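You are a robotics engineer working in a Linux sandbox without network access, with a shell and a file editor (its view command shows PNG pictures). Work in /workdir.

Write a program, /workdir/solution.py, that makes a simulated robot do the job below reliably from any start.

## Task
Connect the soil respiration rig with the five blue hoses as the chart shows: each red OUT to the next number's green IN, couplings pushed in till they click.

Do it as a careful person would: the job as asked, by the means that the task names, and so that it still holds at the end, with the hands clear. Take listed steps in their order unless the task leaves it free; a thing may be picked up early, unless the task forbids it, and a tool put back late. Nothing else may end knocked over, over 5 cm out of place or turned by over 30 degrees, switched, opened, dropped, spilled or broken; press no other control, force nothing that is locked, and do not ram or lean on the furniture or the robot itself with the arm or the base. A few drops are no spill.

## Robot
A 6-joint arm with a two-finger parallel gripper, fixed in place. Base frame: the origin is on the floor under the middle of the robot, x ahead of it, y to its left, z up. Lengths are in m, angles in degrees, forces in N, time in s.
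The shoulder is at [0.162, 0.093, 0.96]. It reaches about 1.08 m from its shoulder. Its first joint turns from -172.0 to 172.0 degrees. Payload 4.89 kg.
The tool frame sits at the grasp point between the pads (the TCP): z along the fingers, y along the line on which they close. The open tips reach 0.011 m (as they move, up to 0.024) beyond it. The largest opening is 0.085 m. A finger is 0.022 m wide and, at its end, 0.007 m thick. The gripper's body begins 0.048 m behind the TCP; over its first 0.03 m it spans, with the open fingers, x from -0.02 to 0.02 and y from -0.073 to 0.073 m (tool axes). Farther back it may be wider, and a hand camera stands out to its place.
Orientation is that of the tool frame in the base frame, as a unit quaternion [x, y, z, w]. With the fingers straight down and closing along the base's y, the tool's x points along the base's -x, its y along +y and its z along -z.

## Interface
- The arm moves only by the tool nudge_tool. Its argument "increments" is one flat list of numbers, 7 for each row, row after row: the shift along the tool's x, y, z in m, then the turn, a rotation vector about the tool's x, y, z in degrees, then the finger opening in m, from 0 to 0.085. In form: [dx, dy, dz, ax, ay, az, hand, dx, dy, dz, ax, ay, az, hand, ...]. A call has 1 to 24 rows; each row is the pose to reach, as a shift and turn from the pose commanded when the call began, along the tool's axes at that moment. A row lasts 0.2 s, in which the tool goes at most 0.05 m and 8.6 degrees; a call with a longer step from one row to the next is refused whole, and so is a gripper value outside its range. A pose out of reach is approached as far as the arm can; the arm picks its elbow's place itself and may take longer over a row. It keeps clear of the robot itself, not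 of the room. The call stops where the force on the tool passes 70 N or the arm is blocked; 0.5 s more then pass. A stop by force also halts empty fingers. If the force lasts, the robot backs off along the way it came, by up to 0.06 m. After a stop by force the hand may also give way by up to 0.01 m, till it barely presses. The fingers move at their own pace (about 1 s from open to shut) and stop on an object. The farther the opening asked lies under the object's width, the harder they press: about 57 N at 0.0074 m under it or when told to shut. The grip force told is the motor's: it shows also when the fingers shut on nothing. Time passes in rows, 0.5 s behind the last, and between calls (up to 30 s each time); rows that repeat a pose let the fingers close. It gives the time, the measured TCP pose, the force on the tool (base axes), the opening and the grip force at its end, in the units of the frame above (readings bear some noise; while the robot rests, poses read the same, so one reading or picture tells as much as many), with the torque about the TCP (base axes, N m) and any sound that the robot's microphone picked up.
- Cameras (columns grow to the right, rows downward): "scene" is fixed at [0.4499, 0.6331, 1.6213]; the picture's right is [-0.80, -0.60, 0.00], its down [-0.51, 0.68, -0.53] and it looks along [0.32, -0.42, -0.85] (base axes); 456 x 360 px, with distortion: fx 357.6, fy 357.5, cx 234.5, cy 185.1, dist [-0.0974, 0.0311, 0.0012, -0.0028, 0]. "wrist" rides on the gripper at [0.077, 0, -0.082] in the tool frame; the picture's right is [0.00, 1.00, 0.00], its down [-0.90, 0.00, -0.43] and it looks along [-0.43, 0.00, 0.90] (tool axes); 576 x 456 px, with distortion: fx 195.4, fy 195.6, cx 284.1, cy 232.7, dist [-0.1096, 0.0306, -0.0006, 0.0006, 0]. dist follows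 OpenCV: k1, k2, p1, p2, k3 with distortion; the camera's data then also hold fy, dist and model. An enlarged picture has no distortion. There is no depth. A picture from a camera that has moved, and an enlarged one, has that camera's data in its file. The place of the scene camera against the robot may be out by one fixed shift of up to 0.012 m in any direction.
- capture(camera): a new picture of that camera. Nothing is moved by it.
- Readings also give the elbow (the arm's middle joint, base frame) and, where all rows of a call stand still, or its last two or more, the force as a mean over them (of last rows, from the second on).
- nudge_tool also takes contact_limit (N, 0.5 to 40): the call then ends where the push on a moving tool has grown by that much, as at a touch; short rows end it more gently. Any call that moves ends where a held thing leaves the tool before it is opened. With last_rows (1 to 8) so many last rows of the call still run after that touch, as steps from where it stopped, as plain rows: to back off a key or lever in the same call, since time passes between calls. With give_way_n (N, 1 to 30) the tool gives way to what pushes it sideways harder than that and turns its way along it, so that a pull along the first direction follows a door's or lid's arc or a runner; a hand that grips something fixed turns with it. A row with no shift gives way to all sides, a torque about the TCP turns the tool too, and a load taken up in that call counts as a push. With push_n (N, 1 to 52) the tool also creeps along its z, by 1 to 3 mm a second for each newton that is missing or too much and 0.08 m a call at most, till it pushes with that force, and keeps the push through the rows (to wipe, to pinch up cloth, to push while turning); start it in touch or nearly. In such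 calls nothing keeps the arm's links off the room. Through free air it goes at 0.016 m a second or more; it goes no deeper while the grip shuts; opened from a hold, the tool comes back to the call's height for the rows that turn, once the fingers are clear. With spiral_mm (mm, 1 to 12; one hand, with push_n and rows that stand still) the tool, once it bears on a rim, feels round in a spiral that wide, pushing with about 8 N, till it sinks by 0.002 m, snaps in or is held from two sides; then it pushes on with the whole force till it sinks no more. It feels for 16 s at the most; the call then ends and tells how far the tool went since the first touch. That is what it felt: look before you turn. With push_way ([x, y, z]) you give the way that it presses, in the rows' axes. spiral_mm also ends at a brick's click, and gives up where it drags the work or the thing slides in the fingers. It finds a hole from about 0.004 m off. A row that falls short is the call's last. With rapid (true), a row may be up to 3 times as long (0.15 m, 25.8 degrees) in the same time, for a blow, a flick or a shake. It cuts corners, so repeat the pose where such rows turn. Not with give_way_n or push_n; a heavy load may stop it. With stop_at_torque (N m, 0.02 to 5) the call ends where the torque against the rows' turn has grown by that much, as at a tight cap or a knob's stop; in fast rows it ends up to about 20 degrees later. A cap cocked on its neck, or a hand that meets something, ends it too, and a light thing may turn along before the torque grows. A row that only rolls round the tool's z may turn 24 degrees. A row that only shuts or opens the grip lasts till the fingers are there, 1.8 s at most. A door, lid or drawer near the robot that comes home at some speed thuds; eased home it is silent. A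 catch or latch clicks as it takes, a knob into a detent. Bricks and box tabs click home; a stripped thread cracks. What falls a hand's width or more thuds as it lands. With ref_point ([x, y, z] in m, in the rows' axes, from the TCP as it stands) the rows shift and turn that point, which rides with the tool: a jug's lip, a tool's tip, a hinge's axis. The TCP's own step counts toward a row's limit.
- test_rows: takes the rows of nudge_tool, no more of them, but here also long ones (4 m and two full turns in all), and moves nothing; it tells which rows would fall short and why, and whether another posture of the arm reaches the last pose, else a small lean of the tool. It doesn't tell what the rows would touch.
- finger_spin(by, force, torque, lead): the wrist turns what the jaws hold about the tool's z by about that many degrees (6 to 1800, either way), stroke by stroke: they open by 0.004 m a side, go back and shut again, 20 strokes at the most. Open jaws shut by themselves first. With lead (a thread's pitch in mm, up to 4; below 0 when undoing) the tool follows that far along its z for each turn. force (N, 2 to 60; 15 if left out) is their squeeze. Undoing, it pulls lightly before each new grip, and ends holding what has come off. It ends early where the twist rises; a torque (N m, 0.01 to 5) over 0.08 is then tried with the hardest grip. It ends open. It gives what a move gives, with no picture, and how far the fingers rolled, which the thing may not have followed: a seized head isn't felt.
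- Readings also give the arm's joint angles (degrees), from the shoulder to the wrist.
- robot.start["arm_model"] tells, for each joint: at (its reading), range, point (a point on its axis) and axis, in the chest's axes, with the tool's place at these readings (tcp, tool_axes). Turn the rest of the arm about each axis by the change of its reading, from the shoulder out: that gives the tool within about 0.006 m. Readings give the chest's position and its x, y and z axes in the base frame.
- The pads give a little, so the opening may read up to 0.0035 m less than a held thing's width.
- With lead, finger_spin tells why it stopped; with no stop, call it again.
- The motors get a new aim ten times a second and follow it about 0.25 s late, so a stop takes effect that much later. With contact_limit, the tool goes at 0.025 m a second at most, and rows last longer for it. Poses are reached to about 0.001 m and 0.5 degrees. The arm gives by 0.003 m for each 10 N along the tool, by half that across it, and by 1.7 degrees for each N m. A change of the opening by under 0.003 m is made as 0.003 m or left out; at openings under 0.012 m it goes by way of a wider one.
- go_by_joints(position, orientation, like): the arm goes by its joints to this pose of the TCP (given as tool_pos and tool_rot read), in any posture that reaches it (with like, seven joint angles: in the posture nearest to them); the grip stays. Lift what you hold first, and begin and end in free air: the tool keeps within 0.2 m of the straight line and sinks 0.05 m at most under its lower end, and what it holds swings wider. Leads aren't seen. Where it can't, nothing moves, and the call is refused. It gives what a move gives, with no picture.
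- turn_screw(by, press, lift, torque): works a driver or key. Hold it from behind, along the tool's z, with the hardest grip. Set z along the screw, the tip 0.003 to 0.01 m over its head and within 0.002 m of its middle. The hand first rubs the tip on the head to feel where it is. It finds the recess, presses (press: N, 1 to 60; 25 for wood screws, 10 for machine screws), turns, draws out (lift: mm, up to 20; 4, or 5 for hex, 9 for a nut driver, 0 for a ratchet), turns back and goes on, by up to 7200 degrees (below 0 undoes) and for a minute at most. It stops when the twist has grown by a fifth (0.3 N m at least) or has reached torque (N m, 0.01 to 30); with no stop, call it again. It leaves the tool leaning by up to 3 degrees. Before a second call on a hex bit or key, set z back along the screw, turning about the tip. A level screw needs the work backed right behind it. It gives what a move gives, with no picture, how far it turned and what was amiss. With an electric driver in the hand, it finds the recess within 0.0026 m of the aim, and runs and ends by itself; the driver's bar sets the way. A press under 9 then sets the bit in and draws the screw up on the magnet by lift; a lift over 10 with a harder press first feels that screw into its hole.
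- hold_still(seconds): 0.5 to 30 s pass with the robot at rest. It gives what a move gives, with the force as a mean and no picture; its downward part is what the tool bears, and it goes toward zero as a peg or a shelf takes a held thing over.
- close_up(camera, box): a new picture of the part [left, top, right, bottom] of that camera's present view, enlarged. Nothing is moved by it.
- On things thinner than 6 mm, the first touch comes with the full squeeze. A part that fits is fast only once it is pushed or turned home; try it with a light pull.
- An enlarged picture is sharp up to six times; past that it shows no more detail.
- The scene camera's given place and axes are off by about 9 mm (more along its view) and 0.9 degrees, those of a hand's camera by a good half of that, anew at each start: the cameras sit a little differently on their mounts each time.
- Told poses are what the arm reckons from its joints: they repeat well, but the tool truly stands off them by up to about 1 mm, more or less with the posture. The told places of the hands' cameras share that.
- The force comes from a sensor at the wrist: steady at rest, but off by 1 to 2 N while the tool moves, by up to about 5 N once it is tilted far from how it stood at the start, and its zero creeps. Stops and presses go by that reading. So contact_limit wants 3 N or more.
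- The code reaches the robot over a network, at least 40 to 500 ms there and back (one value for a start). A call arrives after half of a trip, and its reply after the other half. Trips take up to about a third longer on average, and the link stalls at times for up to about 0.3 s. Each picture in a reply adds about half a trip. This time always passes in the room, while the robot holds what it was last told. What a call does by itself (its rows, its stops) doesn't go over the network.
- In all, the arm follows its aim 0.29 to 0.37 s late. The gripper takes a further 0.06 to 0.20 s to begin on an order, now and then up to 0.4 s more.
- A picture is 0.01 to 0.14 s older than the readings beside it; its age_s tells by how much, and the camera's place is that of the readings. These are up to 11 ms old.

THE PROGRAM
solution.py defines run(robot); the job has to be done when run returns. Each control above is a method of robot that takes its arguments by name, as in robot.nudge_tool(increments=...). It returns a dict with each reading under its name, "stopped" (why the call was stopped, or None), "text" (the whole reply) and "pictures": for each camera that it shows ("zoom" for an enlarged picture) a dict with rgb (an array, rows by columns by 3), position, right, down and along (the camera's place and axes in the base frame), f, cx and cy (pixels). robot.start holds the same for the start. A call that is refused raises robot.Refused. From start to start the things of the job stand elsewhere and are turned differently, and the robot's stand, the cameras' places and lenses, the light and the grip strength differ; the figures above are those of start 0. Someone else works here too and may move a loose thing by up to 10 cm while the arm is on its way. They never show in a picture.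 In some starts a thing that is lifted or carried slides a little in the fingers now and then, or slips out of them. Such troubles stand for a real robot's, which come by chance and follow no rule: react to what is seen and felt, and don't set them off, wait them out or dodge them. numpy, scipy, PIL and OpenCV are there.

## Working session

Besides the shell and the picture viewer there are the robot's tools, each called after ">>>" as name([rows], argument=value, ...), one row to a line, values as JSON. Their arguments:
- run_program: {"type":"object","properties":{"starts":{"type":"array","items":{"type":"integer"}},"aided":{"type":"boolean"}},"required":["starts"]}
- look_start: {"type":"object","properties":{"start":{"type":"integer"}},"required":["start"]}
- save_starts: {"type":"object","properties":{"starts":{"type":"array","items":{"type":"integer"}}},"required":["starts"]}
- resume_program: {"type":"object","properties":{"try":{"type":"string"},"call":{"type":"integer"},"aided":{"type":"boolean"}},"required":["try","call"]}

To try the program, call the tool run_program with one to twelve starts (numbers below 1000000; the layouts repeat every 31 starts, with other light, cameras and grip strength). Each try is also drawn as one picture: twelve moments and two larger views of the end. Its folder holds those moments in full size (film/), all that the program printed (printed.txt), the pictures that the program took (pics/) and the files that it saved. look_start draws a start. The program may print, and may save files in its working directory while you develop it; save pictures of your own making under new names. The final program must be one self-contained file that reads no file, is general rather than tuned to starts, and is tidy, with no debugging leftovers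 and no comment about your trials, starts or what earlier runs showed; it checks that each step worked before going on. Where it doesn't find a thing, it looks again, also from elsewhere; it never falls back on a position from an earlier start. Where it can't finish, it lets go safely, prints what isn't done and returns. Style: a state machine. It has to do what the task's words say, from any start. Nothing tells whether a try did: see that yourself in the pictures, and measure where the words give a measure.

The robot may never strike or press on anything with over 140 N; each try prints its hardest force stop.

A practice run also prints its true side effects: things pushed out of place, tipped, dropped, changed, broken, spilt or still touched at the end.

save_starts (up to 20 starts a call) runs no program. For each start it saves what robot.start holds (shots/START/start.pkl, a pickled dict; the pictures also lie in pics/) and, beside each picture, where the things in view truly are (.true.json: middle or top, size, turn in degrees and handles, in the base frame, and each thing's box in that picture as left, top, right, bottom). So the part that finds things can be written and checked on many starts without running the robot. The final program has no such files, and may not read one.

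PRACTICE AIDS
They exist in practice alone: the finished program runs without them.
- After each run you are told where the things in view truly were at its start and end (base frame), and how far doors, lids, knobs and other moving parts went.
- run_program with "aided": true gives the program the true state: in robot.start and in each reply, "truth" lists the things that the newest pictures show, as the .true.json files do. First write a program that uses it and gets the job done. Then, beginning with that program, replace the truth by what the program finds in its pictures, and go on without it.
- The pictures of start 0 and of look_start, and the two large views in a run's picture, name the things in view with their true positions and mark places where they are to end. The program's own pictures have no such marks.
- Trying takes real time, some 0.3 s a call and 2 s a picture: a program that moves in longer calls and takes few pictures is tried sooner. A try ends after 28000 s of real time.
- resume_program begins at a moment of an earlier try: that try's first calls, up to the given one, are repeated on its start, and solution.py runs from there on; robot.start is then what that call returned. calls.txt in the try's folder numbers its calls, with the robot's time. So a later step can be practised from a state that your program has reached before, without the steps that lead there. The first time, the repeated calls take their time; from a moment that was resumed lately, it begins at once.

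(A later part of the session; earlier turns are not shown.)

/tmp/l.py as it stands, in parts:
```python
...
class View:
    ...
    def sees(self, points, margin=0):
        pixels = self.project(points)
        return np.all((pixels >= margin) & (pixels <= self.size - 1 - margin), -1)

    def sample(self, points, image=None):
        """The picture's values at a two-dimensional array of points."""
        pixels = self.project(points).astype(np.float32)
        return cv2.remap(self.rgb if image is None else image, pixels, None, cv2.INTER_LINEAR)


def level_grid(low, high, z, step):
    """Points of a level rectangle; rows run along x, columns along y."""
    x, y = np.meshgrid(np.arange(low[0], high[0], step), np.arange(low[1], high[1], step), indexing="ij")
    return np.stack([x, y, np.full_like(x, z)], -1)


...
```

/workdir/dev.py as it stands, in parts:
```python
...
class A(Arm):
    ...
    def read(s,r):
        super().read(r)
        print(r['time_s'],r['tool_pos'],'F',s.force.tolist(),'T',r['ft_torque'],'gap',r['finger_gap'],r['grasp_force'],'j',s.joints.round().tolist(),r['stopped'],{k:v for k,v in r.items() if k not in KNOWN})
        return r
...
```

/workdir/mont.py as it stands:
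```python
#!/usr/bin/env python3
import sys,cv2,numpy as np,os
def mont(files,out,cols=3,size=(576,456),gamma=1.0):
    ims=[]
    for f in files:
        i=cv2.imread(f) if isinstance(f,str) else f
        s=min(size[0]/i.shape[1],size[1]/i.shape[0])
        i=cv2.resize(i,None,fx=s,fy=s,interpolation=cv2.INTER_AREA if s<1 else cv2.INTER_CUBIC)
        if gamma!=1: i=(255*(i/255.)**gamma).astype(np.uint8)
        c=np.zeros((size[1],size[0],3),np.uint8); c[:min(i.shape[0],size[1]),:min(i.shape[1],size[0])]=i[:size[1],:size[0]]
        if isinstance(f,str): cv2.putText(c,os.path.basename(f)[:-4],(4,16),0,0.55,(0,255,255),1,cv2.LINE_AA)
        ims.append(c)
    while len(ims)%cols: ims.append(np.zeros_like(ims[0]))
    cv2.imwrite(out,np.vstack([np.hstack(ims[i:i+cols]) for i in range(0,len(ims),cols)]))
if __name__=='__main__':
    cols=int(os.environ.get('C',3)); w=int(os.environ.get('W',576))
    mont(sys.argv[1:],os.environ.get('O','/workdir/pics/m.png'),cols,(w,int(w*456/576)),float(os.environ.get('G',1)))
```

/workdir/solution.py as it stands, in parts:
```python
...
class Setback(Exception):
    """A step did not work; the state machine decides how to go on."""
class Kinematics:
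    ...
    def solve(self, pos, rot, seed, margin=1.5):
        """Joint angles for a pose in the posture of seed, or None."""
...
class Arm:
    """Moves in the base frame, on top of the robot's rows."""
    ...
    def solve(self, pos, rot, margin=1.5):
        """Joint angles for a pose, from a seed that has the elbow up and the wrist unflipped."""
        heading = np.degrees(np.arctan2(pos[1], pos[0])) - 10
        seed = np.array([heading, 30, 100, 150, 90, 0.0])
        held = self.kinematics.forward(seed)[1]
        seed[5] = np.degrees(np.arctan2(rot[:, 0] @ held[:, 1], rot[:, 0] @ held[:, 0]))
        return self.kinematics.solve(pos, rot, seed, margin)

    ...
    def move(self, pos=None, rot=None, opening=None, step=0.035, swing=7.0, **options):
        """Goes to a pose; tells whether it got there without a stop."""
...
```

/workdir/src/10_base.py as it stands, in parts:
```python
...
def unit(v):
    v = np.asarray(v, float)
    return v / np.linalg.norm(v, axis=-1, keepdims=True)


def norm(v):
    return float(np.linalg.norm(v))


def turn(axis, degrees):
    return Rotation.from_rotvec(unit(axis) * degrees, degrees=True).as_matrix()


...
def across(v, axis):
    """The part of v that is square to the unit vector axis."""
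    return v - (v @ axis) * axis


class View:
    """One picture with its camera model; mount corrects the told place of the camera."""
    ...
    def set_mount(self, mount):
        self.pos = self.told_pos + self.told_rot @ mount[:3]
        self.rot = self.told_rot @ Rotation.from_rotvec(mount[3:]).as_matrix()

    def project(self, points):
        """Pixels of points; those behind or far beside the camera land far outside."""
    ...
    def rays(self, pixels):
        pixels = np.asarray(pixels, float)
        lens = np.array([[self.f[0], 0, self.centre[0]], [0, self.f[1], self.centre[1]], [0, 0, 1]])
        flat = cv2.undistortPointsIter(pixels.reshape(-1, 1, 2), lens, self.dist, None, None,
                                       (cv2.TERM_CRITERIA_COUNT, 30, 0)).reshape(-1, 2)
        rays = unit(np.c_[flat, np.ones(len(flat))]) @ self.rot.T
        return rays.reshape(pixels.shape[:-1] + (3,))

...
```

View /workdir/pics/m.png

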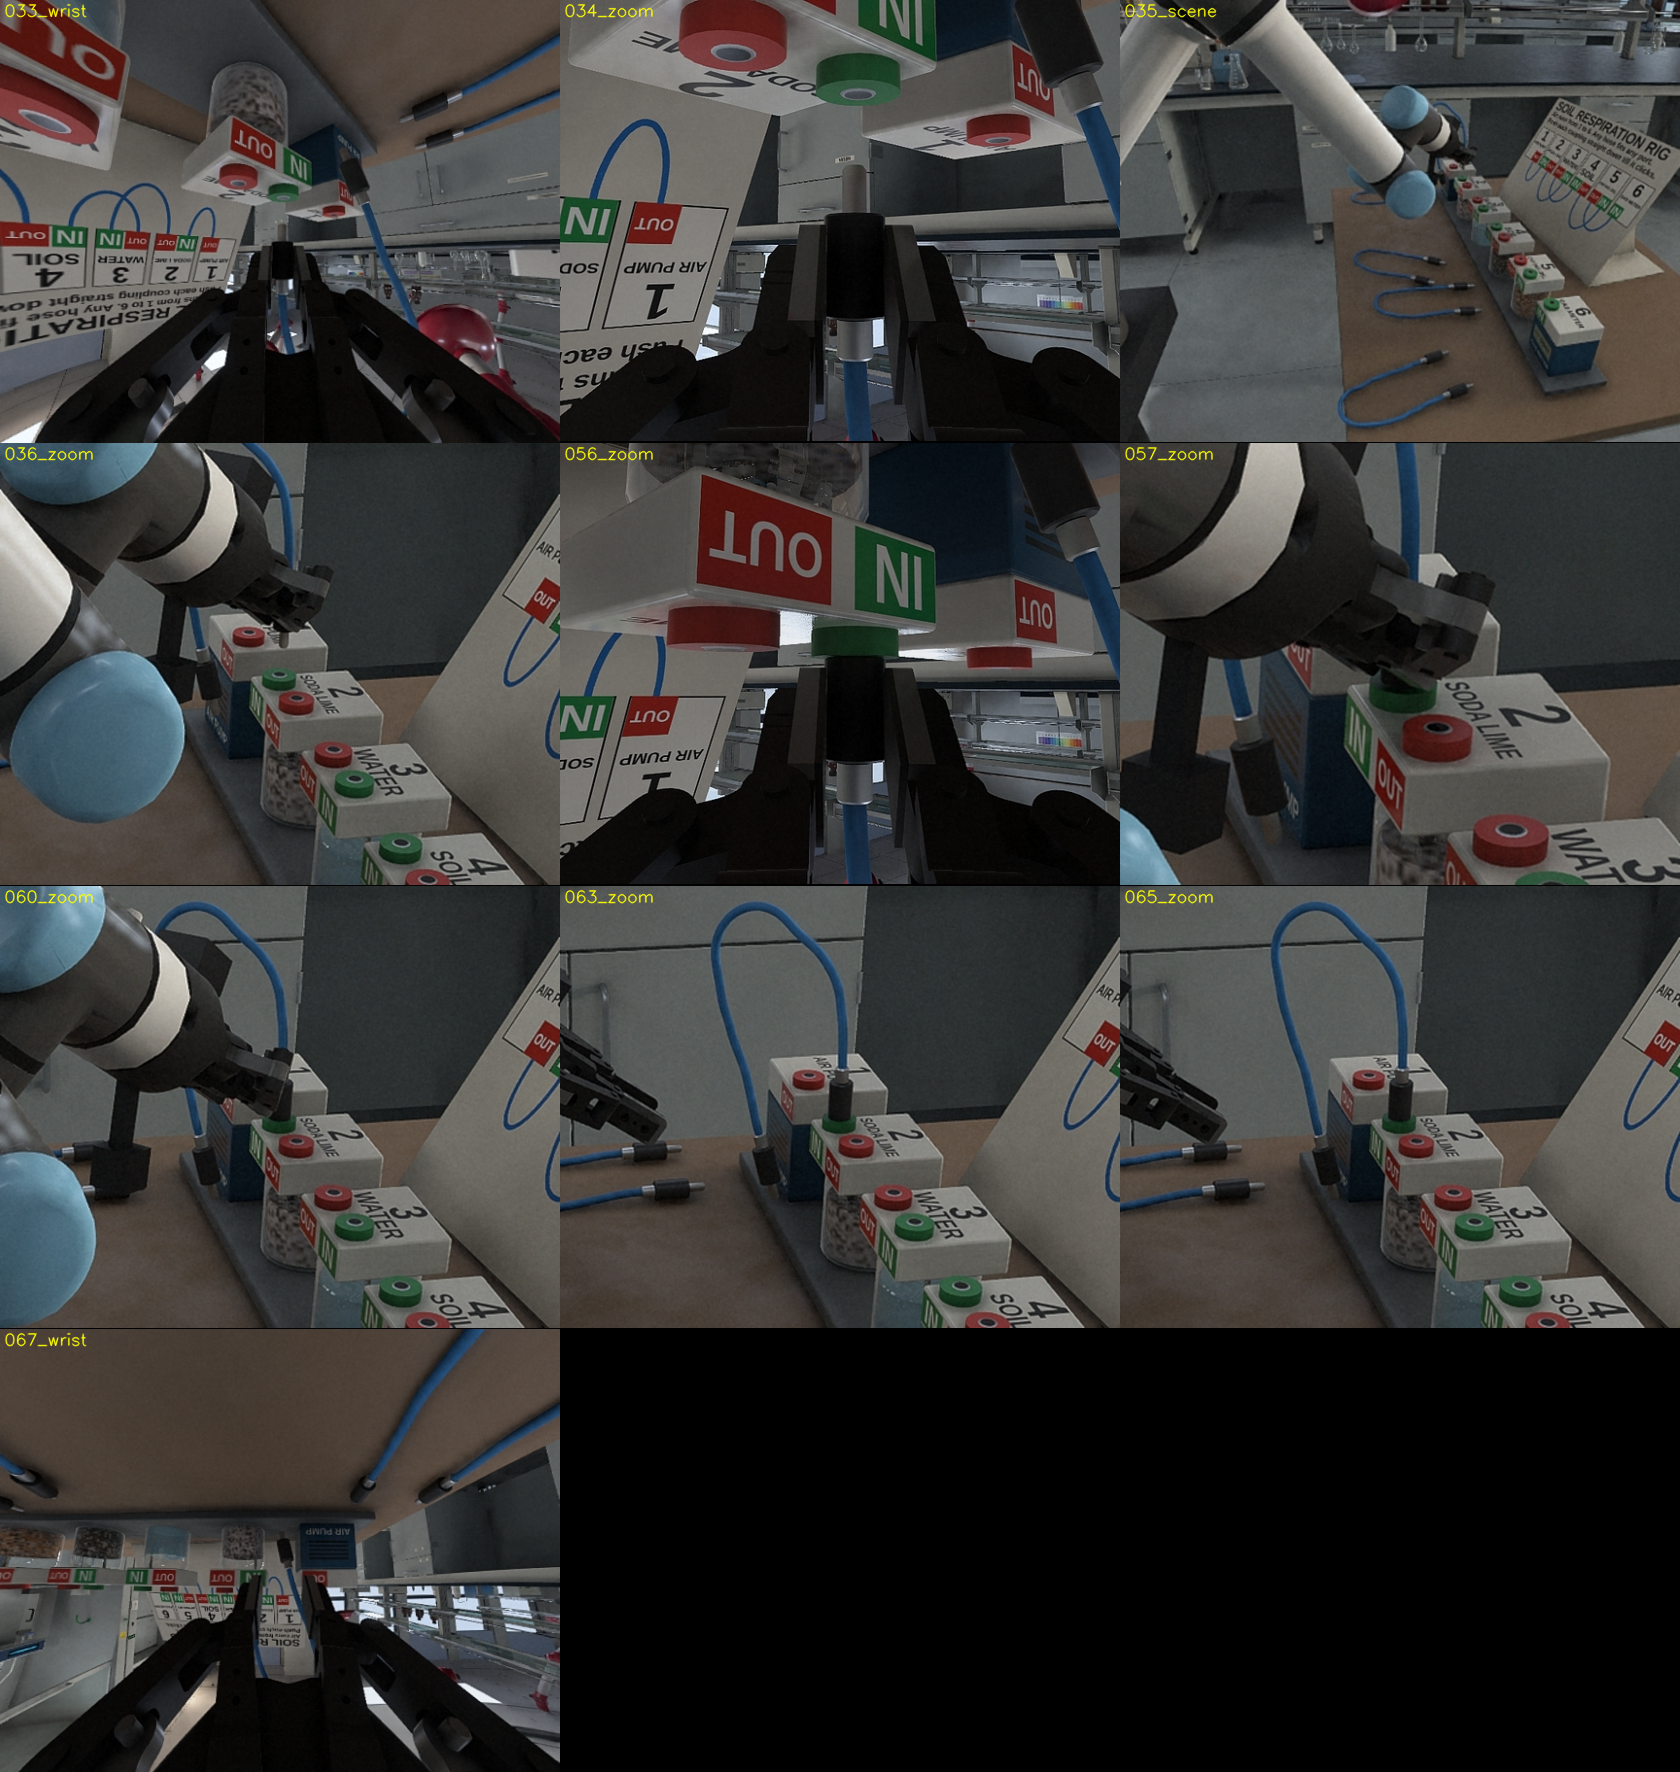

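```bash
cd /workdir; cat > src/05_const.py <<'E'

# The rig, in m.
PORT_HEIGHT = 0.107         # top of a port over the table
BORE_RING = 0.0048          # radius of the metal ring in a port
COLLAR = 0.011              # radius of the coloured collar
PORT_PAIR = 0.04            # between the two ports of one station

# A coupling, along its axis from its middle towards its tip, in m.
TIP, SLEEVE_FRONT, SLEEVE_BACK, FERRULE_BACK = 0.0245, 0.0105, -0.0155, -0.0245
TIP_RADIUS, SLEEVE_RADIUS, FERRULE_RADIUS, HOSE_RADIUS = 0.0033, 0.008, 0.0046, 0.003

CLEAR_ROWS = 0.56           # the share of the hand camera's picture that lies above the fingers
E
python3 - <<'E'
s=open('/workdir/src/10_base.py').read()
head,rest=s.split("X, Y, Z = np.eye(3)\n")
open('/workdir/src/00_head.py','w').write(head+"X, Y, Z = np.eye(3)\n")
open('/workdir/src/10_base.py','w').write(rest)
E
cat > src/30_eye.py <<'E'


class Eye:
    """The hand camera: aims it and takes pictures."""

    def __init__(self, robot, arm):
        self.robot, self.arm = robot, arm
        self.mount = np.zeros(6)
        self.lens = self.picture()
        self.place = arm.rot.T @ (self.lens.told_pos - arm.pos)
        self.axes = arm.rot.T @ self.lens.told_rot

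    def picture(self, box=None):
        if box is None:
            reply = self.robot.capture(camera="wrist")
        else:
            reply = self.robot.close_up(camera="wrist", box=[int(round(edge)) for edge in box])
        return View(next(iter(reply["pictures"].values())), self.mount)

    def pixels(self, points):
        """Where points lie in the camera's present view."""
        self.lens.told_pos = self.arm.pos + self.arm.rot @ self.place
        self.lens.told_rot = self.arm.rot @ self.axes
        self.lens.set_mount(self.mount)
        return self.lens.project(points)

    def enlarge(self, points, clear=True):
        """An enlarged picture that holds these points, if wanted only from above the fingers."""
        size = self.lens.size
        limit = size * [1, CLEAR_ROWS if clear else 1]
        pixels = np.clip(self.pixels(np.reshape(points, (-1, 3))), 0, limit)
        share = max(((pixels.max(0) - pixels.min(0)) / size).max(), 1 / 6)
        half = np.minimum(size * share, limit) / 2
        middle = np.clip((pixels.max(0) + pixels.min(0)) / 2, half, limit - half)
        return self.picture(np.r_[middle - half, middle + half])

    def pose_for(self, eye, target, heading, raise_by=20.0):
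        """The tool's pose that shows target from eye, raise_by degrees above the picture's middle."""
        along = unit(target - eye)
        right = unit(across(np.cross(Z, heading), along))
        camera = turn(right, -raise_by) @ np.stack([right, np.cross(along, right), along], 1)
        rot = camera @ self.axes.T
        return eye - rot @ self.place, rot

    def go(self, eye, target, heading, raise_by=20.0, opening=None):
        """Looks at target from eye, or from as near to it as the arm reaches."""
        home = np.array([0.45, 0.1, eye[2]])
        for share in np.arange(0, 1, 0.04):
            pos, rot = self.pose_for(eye + share * (home - eye), target, heading, raise_by)
            if self.arm.solve(pos, rot, 4.0) is not None:
                if not self.arm.move(pos, rot, opening):
                    raise Setback("the arm was stopped on its way to a viewpoint")
                return
        raise Setback("a viewpoint is out of reach")
E
cat > src/40_rig.py <<'E'


def find_rings(view):
    """Red and green patches with a round hole: (red?, pixel, angular size of the hole)."""
    r, g, b = np.moveaxis(cv2.GaussianBlur(view.rgb.astype(np.float32), (0, 0), 0.6), -1, 0)
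    total = r + g + b + 30
    rings = []
    for red, score in ((True, (r - 1.5 * g) / total), (False, (g - np.maximum(r, b)) / total)):
        coloured = score[score > 0.05]
        if coloured.size < 30:
            continue
        mask = (score > max(0.04, 0.4 * np.percentile(coloured, 70))).astype(np.uint8)
        outlines, tree = cv2.findContours(mask, cv2.RETR_CCOMP, cv2.CHAIN_APPROX_NONE)
        for outline, links in zip(outlines, tree[0] if outlines else []):
            if links[3] < 0 or len(outline) < 10:
                continue
            middle, sides, tilt = cv2.fitEllipse(outline)
            if cv2.contourArea(outline) < 0.88 * np.pi * sides[0] * sides[1] / 4:
                continue
            around = np.zeros_like(mask)
            cv2.ellipse(around, (middle, (1.6 * sides[0], 1.6 * sides[1]), tilt), 1, 1)
            if around.any() and mask[around > 0].mean() > 0.9:
                rings.append((red, np.array(middle)))
    return rings


def gather_rings(views, rings, z, reach):
    """Groups the rings whose rays meet at height z: (place, red?, [(view, pixel), ...])."""
    groups = []
    for view, found in zip(views, rings):
        for red, pixel in found:
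            ray = view.rays(pixel)
            if ray[2] > -0.3:
                continue
            place = view.pos + ray * (z - view.pos[2]) / ray[2]
            for places, colour, seen in groups:
                if colour == red and norm(np.mean(places, 0) - place) < reach:
                    places.append(place)
                    seen.append((view, pixel))
                    break
            else:
                groups.append(([place], red, [(view, pixel)]))
    return [(np.mean(places, 0), red, seen) for places, red, seen in groups
            if max(norm(view.pos - seen[0][0].pos) for view, _ in seen) > 0.05]


def in_one_row(groups, tolerance):
    """The most groups that lie on one line."""
    best = []
    for first, _, _ in groups:
        for second, _, _ in groups:
            if norm(second - first) > 0.1:
                way = unit(second - first)
                row = [group for group in groups if norm(across(group[0] - first, way)) < tolerance]
                best = max(best, row, key=len)
    return best


def rough_ports(views):
    """Ports that several views agree on, at whichever height they agree best."""
    rings = [find_rings(view) for view in views]
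    top = min(view.pos[2] for view in views) - 0.1
    rows = [in_one_row(gather_rings(views, rings, z, 0.01), 0.008) for z in np.arange(0.55, top, 0.005)]
    counts = [sum(len(seen) for _, _, seen in row) for row in rows]
    return rows[int(np.argmax(ndimage.gaussian_filter1d(np.array(counts, float), 2)))]


def calibrate(views, z):
    """Fits the ports' places and the camera's mount together: (mount, places, red?, misfit in m)."""
    rings = [find_rings(view) for view in views]
    mount = np.zeros(6)
    for reach in (0.018, 0.004):
        ports = in_one_row(gather_rings(views, rings, z, reach), 0.008)
        if len(ports) < 4:
            raise Setback("too few ports are seen")

        def misfit(values):
            for view in views:
                view.set_mount(values[:6])
            errors = [(view.project(place) - pixel) * norm(place - view.pos) / view.f
                      for place, (_, _, seen) in zip(values[6:].reshape(-1, 3), ports) for view, pixel in seen]
            return 1000 * np.concatenate(errors + [values[:3] * 0.03, values[3:6] * 0.015])

        fit = least_squares(misfit, np.concatenate([mount] + [place for place, _, _ in ports]),
                            loss="soft_l1", f_scale=0.3, x_scale=0.001)
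        error = float(np.median(np.abs(misfit(fit.x)))) / 1000
        mount, places = fit.x[:6], fit.x[6:].reshape(-1, 3)
        z = float(np.median(places[:, 2]))
    return mount, places, [red for _, red, _ in ports], error


class Rig:
    """The row of ports. Its frame: ahead points from the robot's side to the chart, left along the row."""

    def __init__(self, places):
        self.middle = (places.max(0) + places.min(0)) / 2
        way = np.linalg.svd((places - places.mean(0))[:, :2])[2][0]
        ahead = np.array([way[1], -way[0], 0.0])
        self.ahead = ahead * np.sign(ahead @ self.middle)
        self.left = np.cross(Z, self.ahead)
        self.table = float(np.median(places[:, 2])) - PORT_HEIGHT
        self.links = []

    def at(self, ahead, left, up):
        """A point from the middle of the row of ports; up counts from the table."""
        ahead, left, up = (np.asarray(value, float)[..., None] for value in (ahead, left, up))
        return self.middle * [1, 1, 0] + ahead * self.ahead + left * self.left + (up + self.table) * Z

    def local(self, points):
        offset = points - self.at(0, 0, 0)
        return np.stack([offset @ self.ahead, offset @ self.left, offset[..., 2]], -1)

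    def chain(self, places, reds):
        """Pairs each OUT with the next station's IN; the first station has an OUT alone, the last an IN."""
        order = np.argsort(places @ self.left)
        order = order if reds[order[0]] else order[::-1]
        stations = np.split(order, np.flatnonzero(np.abs(np.diff(places[order] @ self.left)) > 1.4 * PORT_PAIR) + 1)
        colours = [sorted(reds[port] for port in station) for station in stations]
        if colours != [[True]] + 4 * [[False, True]] + [[False]]:
            raise Setback("the ports seen do not make up the six stations")
        outs = [places[port] for port in order if reds[port]]
        ins = [places[port] for port in order if not reds[port]]
        self.links = list(zip(outs, ins))
E
cat > build.sh <<'E'
#!/bin/bash
# build.sh extra...: solution.py from src plus dev files
cd /workdir; cat src/[0-9]*.py "$@" > solution.py; python3 -m py_compile solution.py
E
chmod +x build.sh
cat > /tmp/run1.py <<'E'
def run(robot):
    a=Arm(robot); e=Eye(robot,a)
    D={}
    views=[]
    for y in (0.05,0.35):
        e.go(np.array([0.55,y,1.2]),np.array([0.85,0.2,0.85]),X,12,0.085)
        for u in (96,224,352,480):
            views.append(e.picture([u-96,100,u+96,252]))
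    D['rough']=views
    row=rough_ports(views)
    places=np.array([p for p,_,_ in row]); print(len(row),places)
    rig=Rig(places)
    views=[]
    for (ah,le,up),tl,yaw in (((-0.05,-0.15,0.33),-0.17,0),((-0.03,0.0,0.33),0,-75),((-0.2,0,0.28),0,0),((-0.03,0.0,0.33),0,75),((-0.05,0.15,0.33),0.17,0)):
        e.go(rig.at(ah,le,up),rig.at(0,tl,PORT_HEIGHT),turn(Z,yaw)@rig.ahead)
        for part in (-0.075,0.075):
            views.append(e.enlarge(rig.at([[-0.03],[0.03]],tl+part+np.array([-0.085,0.085]),PORT_HEIGHT)))
    D['cal']=views
    try:
        mount,places,reds,err=calibrate(views,rig.table+PORT_HEIGHT)
        print(mount,err,places[np.argsort(places[:,1])][[0,-1]],len(places)); e.mount=mount
        rig=Rig(places); rig.chain(places,reds); D['rig']=rig.__dict__; D['mount']=mount
    except Setback as s: print('SETBACK',s)
    views=[]
    for le,ah in ((0.36,-0.27),(0.12,-0.2),(-0.12,-0.27),(-0.36,-0.2)):
        e.go(rig.at(ah,le,0.34),rig.at(-0.22,le,0),rig.ahead,22)
        print(a.pos,a.joints)
        for u in (161,415):
            views.append(e.picture([u-161,0,u+161,255]))
    D['table']=views
    D['truth']=robot.capture(camera='scene').get('truth')
    for k in ('rough','cal','table'): D[k]=[v.__dict__ for v in D[k]]
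    pickle.dump(D,open('d.pkl','wb'))
E
./build.sh dev.py /tmp/run1.py
```

```text
(no output)
```

>>> run_program(starts=[6,17], aided=true)

```text
start 6: the program ran to its end; ended at 49 s after 39 calls; force stops 0; side effects: none; picture: runs/009_start6/film.png
truly, at the start (base frame, m): air hose middle [0.583, 0.662, 0.744]; hose coupling middle [0.687, 0.654, 0.748], turned -115.0 degrees; hose coupling middle [0.658, 0.588, 0.748], turned -114.0 degrees; air hose middle [0.595, 0.396, 0.744]; hose coupling middle [0.67, 0.469, 0.748], turned -66.0 degrees; hose coupling middle [0.7, 0.403, 0.748], turned -66.0 degrees; air hose middle [0.607, 0.235, 0.744]; hose coupling middle [0.693, 0.294, 0.748], turned -75.0 degrees; hose coupling middle [0.709, 0.234, 0.748], turned -69.0 degrees; air hose middle [0.591, 0.059, 0.75]; hose coupling middle [0.676, 0.1, 0.749], turned 131.0 degrees; hose coupling middle [0.683, 0.075, 0.749], turned 84.0 degrees; air hose middle [0.625, 0.01, 0.744]; hose coupling middle [0.73, 0.013, 0.748], turned -108.0 degrees; hose coupling middle [0.707, -0.056, 0.748], turned -108.0 degrees
truly, at the end (base frame, m): air hose middle [0.583, 0.662, 0.744]; hose coupling middle [0.687, 0.654, 0.748], turned -115.0 degrees; hose coupling middle [0.658, 0.588, 0.748], turned -114.0 degrees; air hose middle [0.595, 0.396, 0.744]; hose coupling middle [0.67, 0.469, 0.748], turned -66.0 degrees; hose coupling middle [0.7, 0.403, 0.748], turned -66.0 degrees; air hose middle [0.607, 0.235, 0.744]; hose coupling middle [0.693, 0.294, 0.748], turned -75.0 degrees; hose coupling middle [0.709, 0.234, 0.748], turned -69.0 degrees; air hose middle [0.591, 0.059, 0.75]; hose coupling middle [0.676, 0.1, 0.749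], turned 131.0 degrees; hose coupling middle [0.683, 0.075, 0.749], turned 84.0 degrees; air hose middle [0.625, 0.01, 0.744]; hose coupling middle [0.73, 0.013, 0.748], turned -108.0 degrees; hose coupling middle [0.707, -0.056, 0.748], turned -108.0 degrees
8 [[0.8165 0.2235 0.85  ]
 [0.8169 0.1441 0.85  ]
 [0.8162 0.2643 0.85  ]
 [0.8171 0.1037 0.85  ]
 [0.8174 0.0249 0.85  ]
 [0.8157 0.3854 0.85  ]
 [0.8149 0.5072 0.85  ]
 [0.8158 0.3443 0.85  ]]
[ 0.0053 -0.0028  0.0061  0.0145 -0.0211 -0.0019] 0.00010636434233251742 [[0.8098 0.1017 0.8477]
 [0.8102 0.3778 0.8471]] 6
SETBACK the ports seen do not make up the six stations
[0.6239 0.6001 1.0051] [38.3 46.2 45.9 96.  93.1 38.1]
[0.6778 0.3603 0.9904] [18.7 34.9 64.8 92.9 87.8 18.7]
[0.6235 0.1211 1.0055] [ -1.5  10.1 100.8 115.5  89.6  -1.4]
[ 0.6759 -0.1202  0.9911] [-22.3  22.9  83.3 100.   92.7 -21.9]

start 17: the program ran to its end; ended at 38 s after 39 calls; force stops 0; side effects: none; picture: runs/009_start17/film.png
truly, at the start (base frame, m): air hose middle [0.649, 0.495, 0.744]; hose coupling middle [0.729, 0.561, 0.748], turned -69.0 degrees; hose coupling middle [0.747, 0.51, 0.748], turned -61.0 degrees; air hose middle [0.724, 0.438, 0.749]; hose coupling middle [0.798, 0.363, 0.748], turned -154.0 degrees; hose coupling middle [0.737, 0.336, 0.748], turned -151.0 degrees; air hose middle [0.681, 0.299, 0.744]; hose coupling middle [0.781, 0.268, 0.748], turned -128.0 degrees; hose coupling middle [0.737, 0.211, 0.748], turned -127.0 degrees; air hose middle [0.652, 0.114, 0.744]; hose coupling middle [0.748, 0.159, 0.748], turned -95.0 degrees; hose coupling middle [0.741, 0.087, 0.748], turned -95.0 degrees; air hose middle [0.543, 0.067, 0.743]; hose coupling middle [0.643,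 0.098, 0.748], turned -93.0 degrees; hose coupling middle [0.64, 0.026, 0.748], turned -93.0 degrees
truly, at the end (base frame, m): air hose middle [0.649, 0.495, 0.744]; hose coupling middle [0.729, 0.561, 0.748], turned -69.0 degrees; hose coupling middle [0.747, 0.51, 0.748], turned -61.0 degrees; air hose middle [0.724, 0.438, 0.749]; hose coupling middle [0.798, 0.363, 0.748], turned -154.0 degrees; hose coupling middle [0.737, 0.336, 0.748], turned -151.0 degrees; air hose middle [0.681, 0.299, 0.744]; hose coupling middle [0.781, 0.268, 0.748], turned -128.0 degrees; hose coupling middle [0.737, 0.211, 0.748], turned -127.0 degrees; air hose middle [0.652, 0.114, 0.744]; hose coupling middle [0.748, 0.159, 0.748], turned -95.0 degrees; hose coupling middle [0.741, 0.087, 0.748], turned -95.0 degrees; air hose middle [0.543, 0.067, 0.743]; hose coupling middle [0.643, 0.098, 0.748], turned -93.0 degrees; hose coupling middle [0.64, 0.026, 0.748], turned -93.0 degrees
9 [[ 0.8683 -0.0283  0.85  ]
 [ 0.8689  0.1667  0.85  ]
 [ 0.869   0.089   0.85  ]
 [ 0.8687  0.2841  0.85  ]
 [ 0.8688  0.2065  0.85  ]
 [ 0.8687  0.0491  0.85  ]
 [ 0.869   0.4013  0.85  ]
 [ 0.8689  0.3239  0.85  ]
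 [ 0.8688  0.4407  0.85  ]]
[ 0.0003 -0.0064 -0.0071  0.0027  0.0035  0.0002] 7.639417009476375e-05 [[0.8597 0.051  0.8464]
 [0.8598 0.3271 0.8466]] 6
SETBACK the ports seen do not make up the six stations
[0.6726 0.5505 1.0062] [33.3 45.9 46.3 96.4 92.4 32.9]
[0.7256 0.3107 0.9903] [13.9 37.8 60.  91.3 88.2 14.2]
[0.6729 0.0705 1.0061] [ -6.2  15.3  94.2 114.3  89.4  -6.1]
[ 0.7267 -0.1695  0.9906] [-24.5  31.2  70.8  95.8  92.7 -24.2]
```

```bash
cd /workdir; cat > off.py <<'E'
import glob,pickle,time
for f in sorted(glob.glob('/workdir/src/[0-9]*.py')): exec(compile(open(f).read(),f,'exec'))
np.set_printoptions(precision=4,suppress=True,linewidth=200)
def mk(cls,d):
    o=cls.__new__(cls); o.__dict__.update(d); return o
def load(f):
    D=pickle.load(open(f,'rb'))
    for k in ('rough','cal','table'):
        if k in D: D[k]=[mk(View,d) for d in D[k]]
    if 'rig' in D: D['rig']=mk(Rig,D['rig'])
    return D
from mont import mont
E
cat > /tmp/c.py <<'E'
exec(open('/workdir/off.py').read())
ims=[]
for s,(rx,ry) in ((6,(0.811,0.3)),(17,(0.861,0.25))):
    D=load(f'/workdir/runs/009_start{s}/d.pkl')
    g=level_grid((rx-0.40,ry-0.5),(rx-0.0,ry+0.45),0.745,0.0005)
    best=np.full(g.shape[:2],9.); out=np.zeros(g.shape,np.uint8)
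    for v in D['table']:
        d=np.where(v.sees(g),np.linalg.norm(g-v.pos,axis=-1),9); m=d<best; best[m]=d[m]; out[m]=v.sample(g)[m]
    ims.append(out[::-1,::-1][:760,:1900])
cv2.imwrite('/workdir/pics/m.png',(255*(np.vstack(ims)[...,::-1]/255)**0.7).astype(np.uint8))
E
python3 /tmp/c.py
```

```text
(no output)
```

View /workdir/pics/m.png

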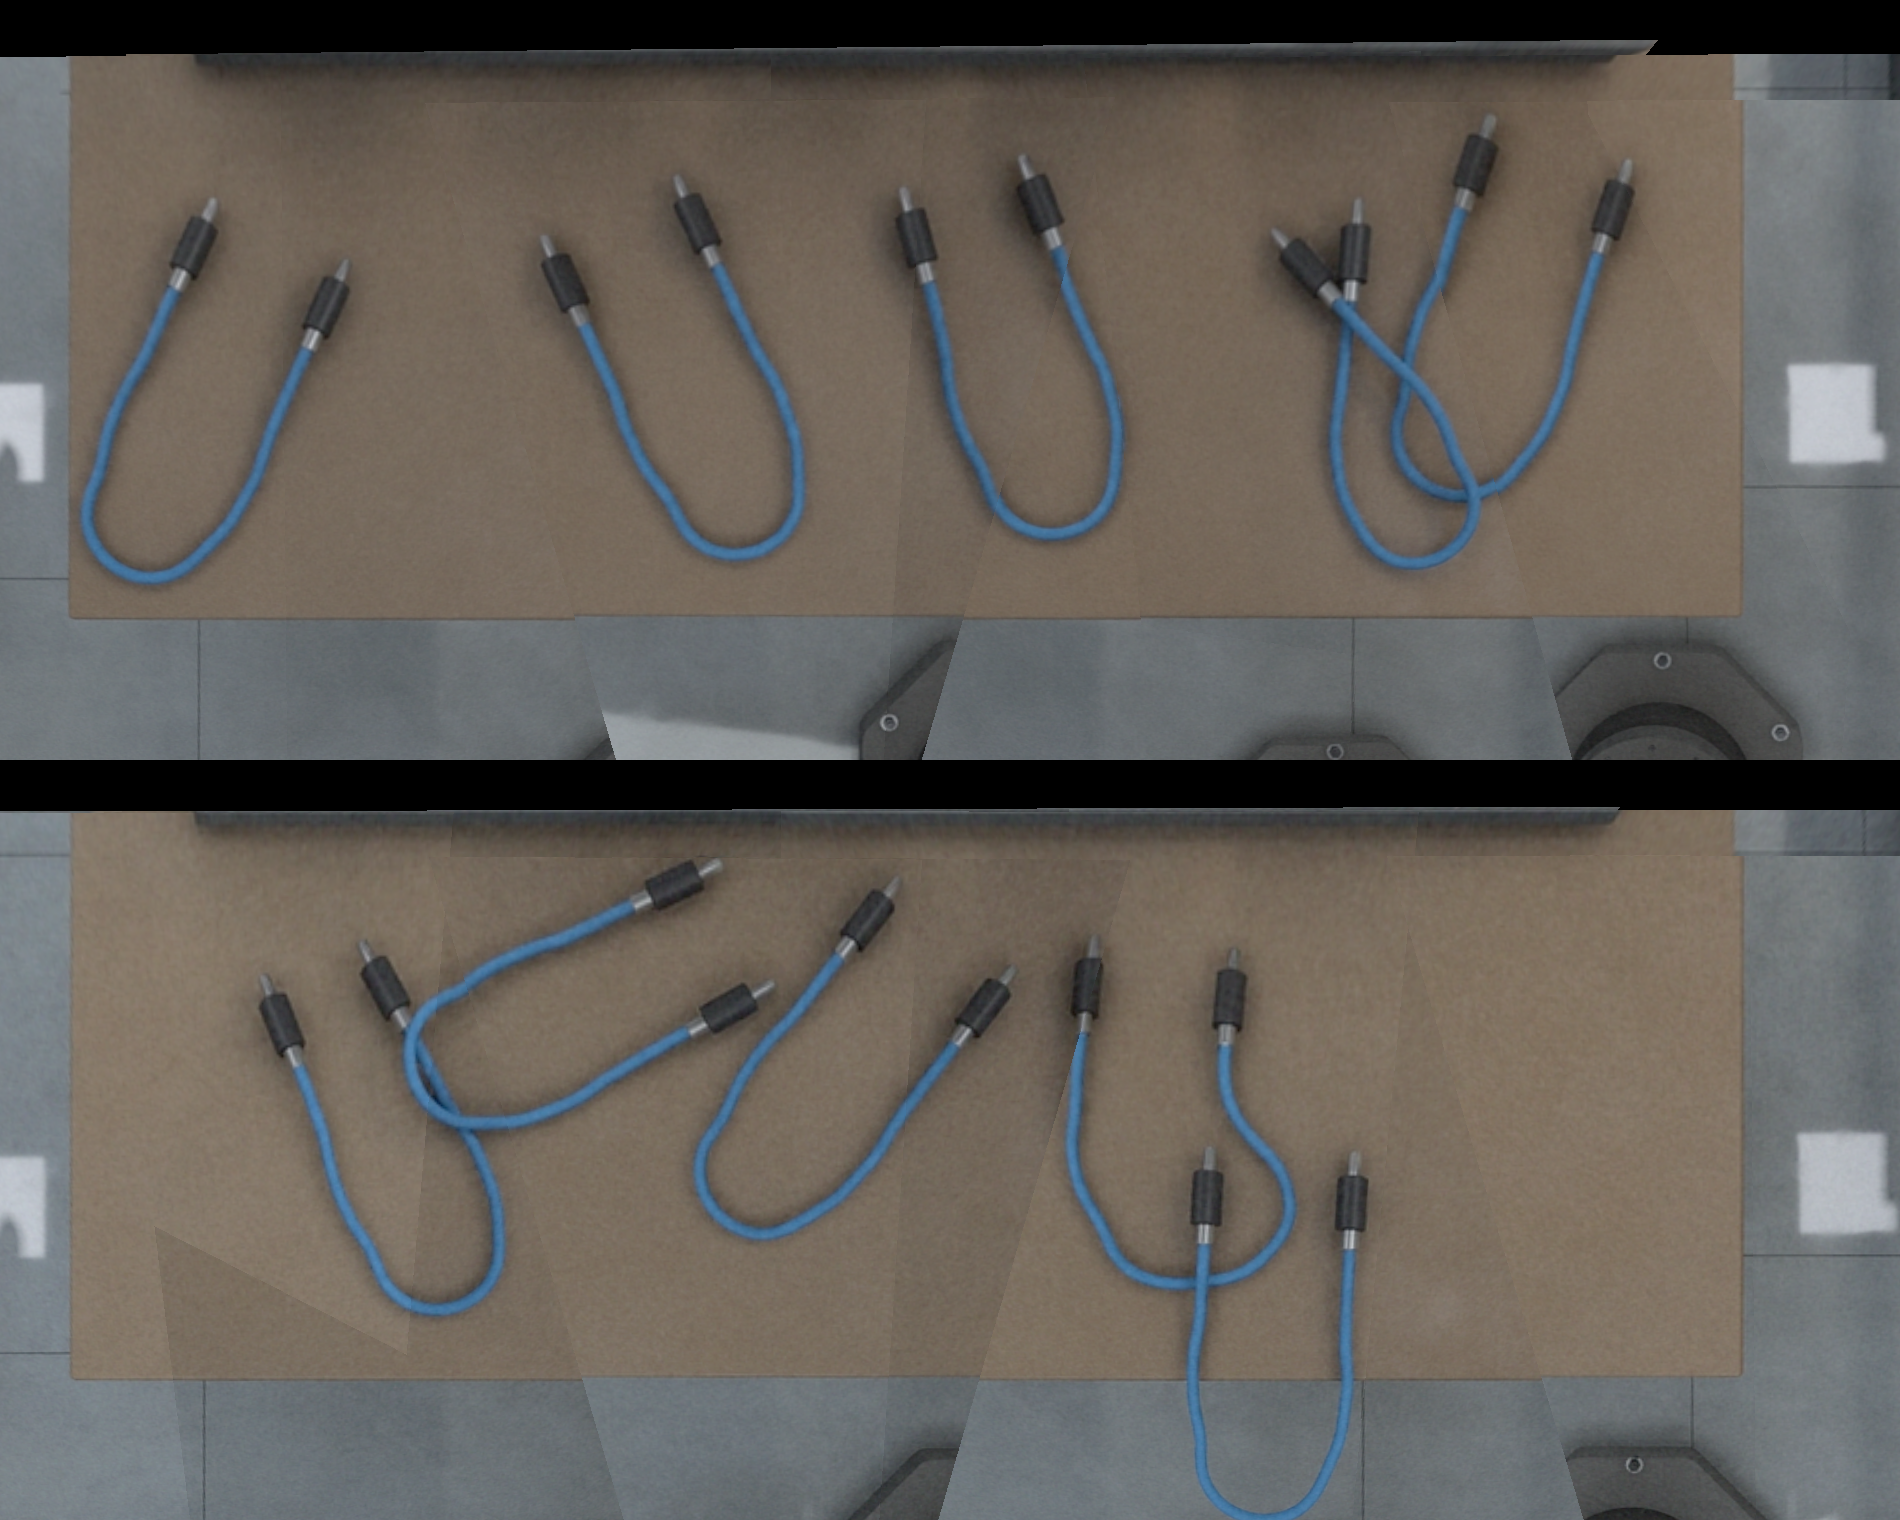

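```bash
cd /workdir; cat > /tmp/run1.py <<'E'
def run(robot):
    a=Arm(robot); e=Eye(robot,a)
    D={}
    views=[]
    for y in (0.05,0.35):
        e.go(np.array([0.55,y,1.2]),np.array([0.85,0.2,0.85]),X,12,0.085)
        for u in (112,288,464):
            views.append(e.picture([u-112,76,u+112,253]))
    D['rough']=views
    row=rough_ports(views)
    places=np.array([p for p,_,_ in row]); print(len(row))
    rig=Rig(places)
    views=[]
    for (ah,le,up),yaw in (((-0.05,0.2,0.33),0),((-0.06,0.08,0.35),60),((-0.22,0.1,0.28),0),((-0.22,-0.1,0.28),0),((-0.06,-0.08,0.35),-60),((-0.05,-0.2,0.33),0)):
        e.go(rig.at(ah,le,up),rig.at(0,le,PORT_HEIGHT),turn(Z,yaw)@rig.ahead)
        for part in (-0.1,0.1):
            views.append(e.enlarge(rig.at([[-0.03],[0.03]],le+part+np.array([-0.11,0.11]),PORT_HEIGHT)))
    D['cal']=views
    try:
        mount,places,reds,err=calibrate(views,rig.table+PORT_HEIGHT)
        print(mount,err,places[np.argsort(places[:,1])][[0,-1]],len(places)); e.mount=mount
        rig=Rig(places); rig.chain(places,reds); D['rig']=rig.__dict__; D['mount']=mount
    except Setback as s: print('SETBACK',s)
    views=[]
    for le,ah in ((-0.33,-0.17),(-0.11,-0.29),(0.11,-0.17),(0.33,-0.29)):
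        e.go(rig.at(ah,le,0.37),rig.at(-0.2,le,0),rig.ahead,22)
        for u in (161,415):
            views.append(e.picture([u-161,0,u+161,255]))
    D['table']=views
    D['truth']=robot.capture(camera='scene').get('truth')
    for k in ('rough','cal','table'): D[k]=[v.__dict__ for v in D[k]]
    pickle.dump(D,open('d.pkl','wb'))
E
./build.sh dev.py /tmp/run1.py
```

```text
(no output)
```

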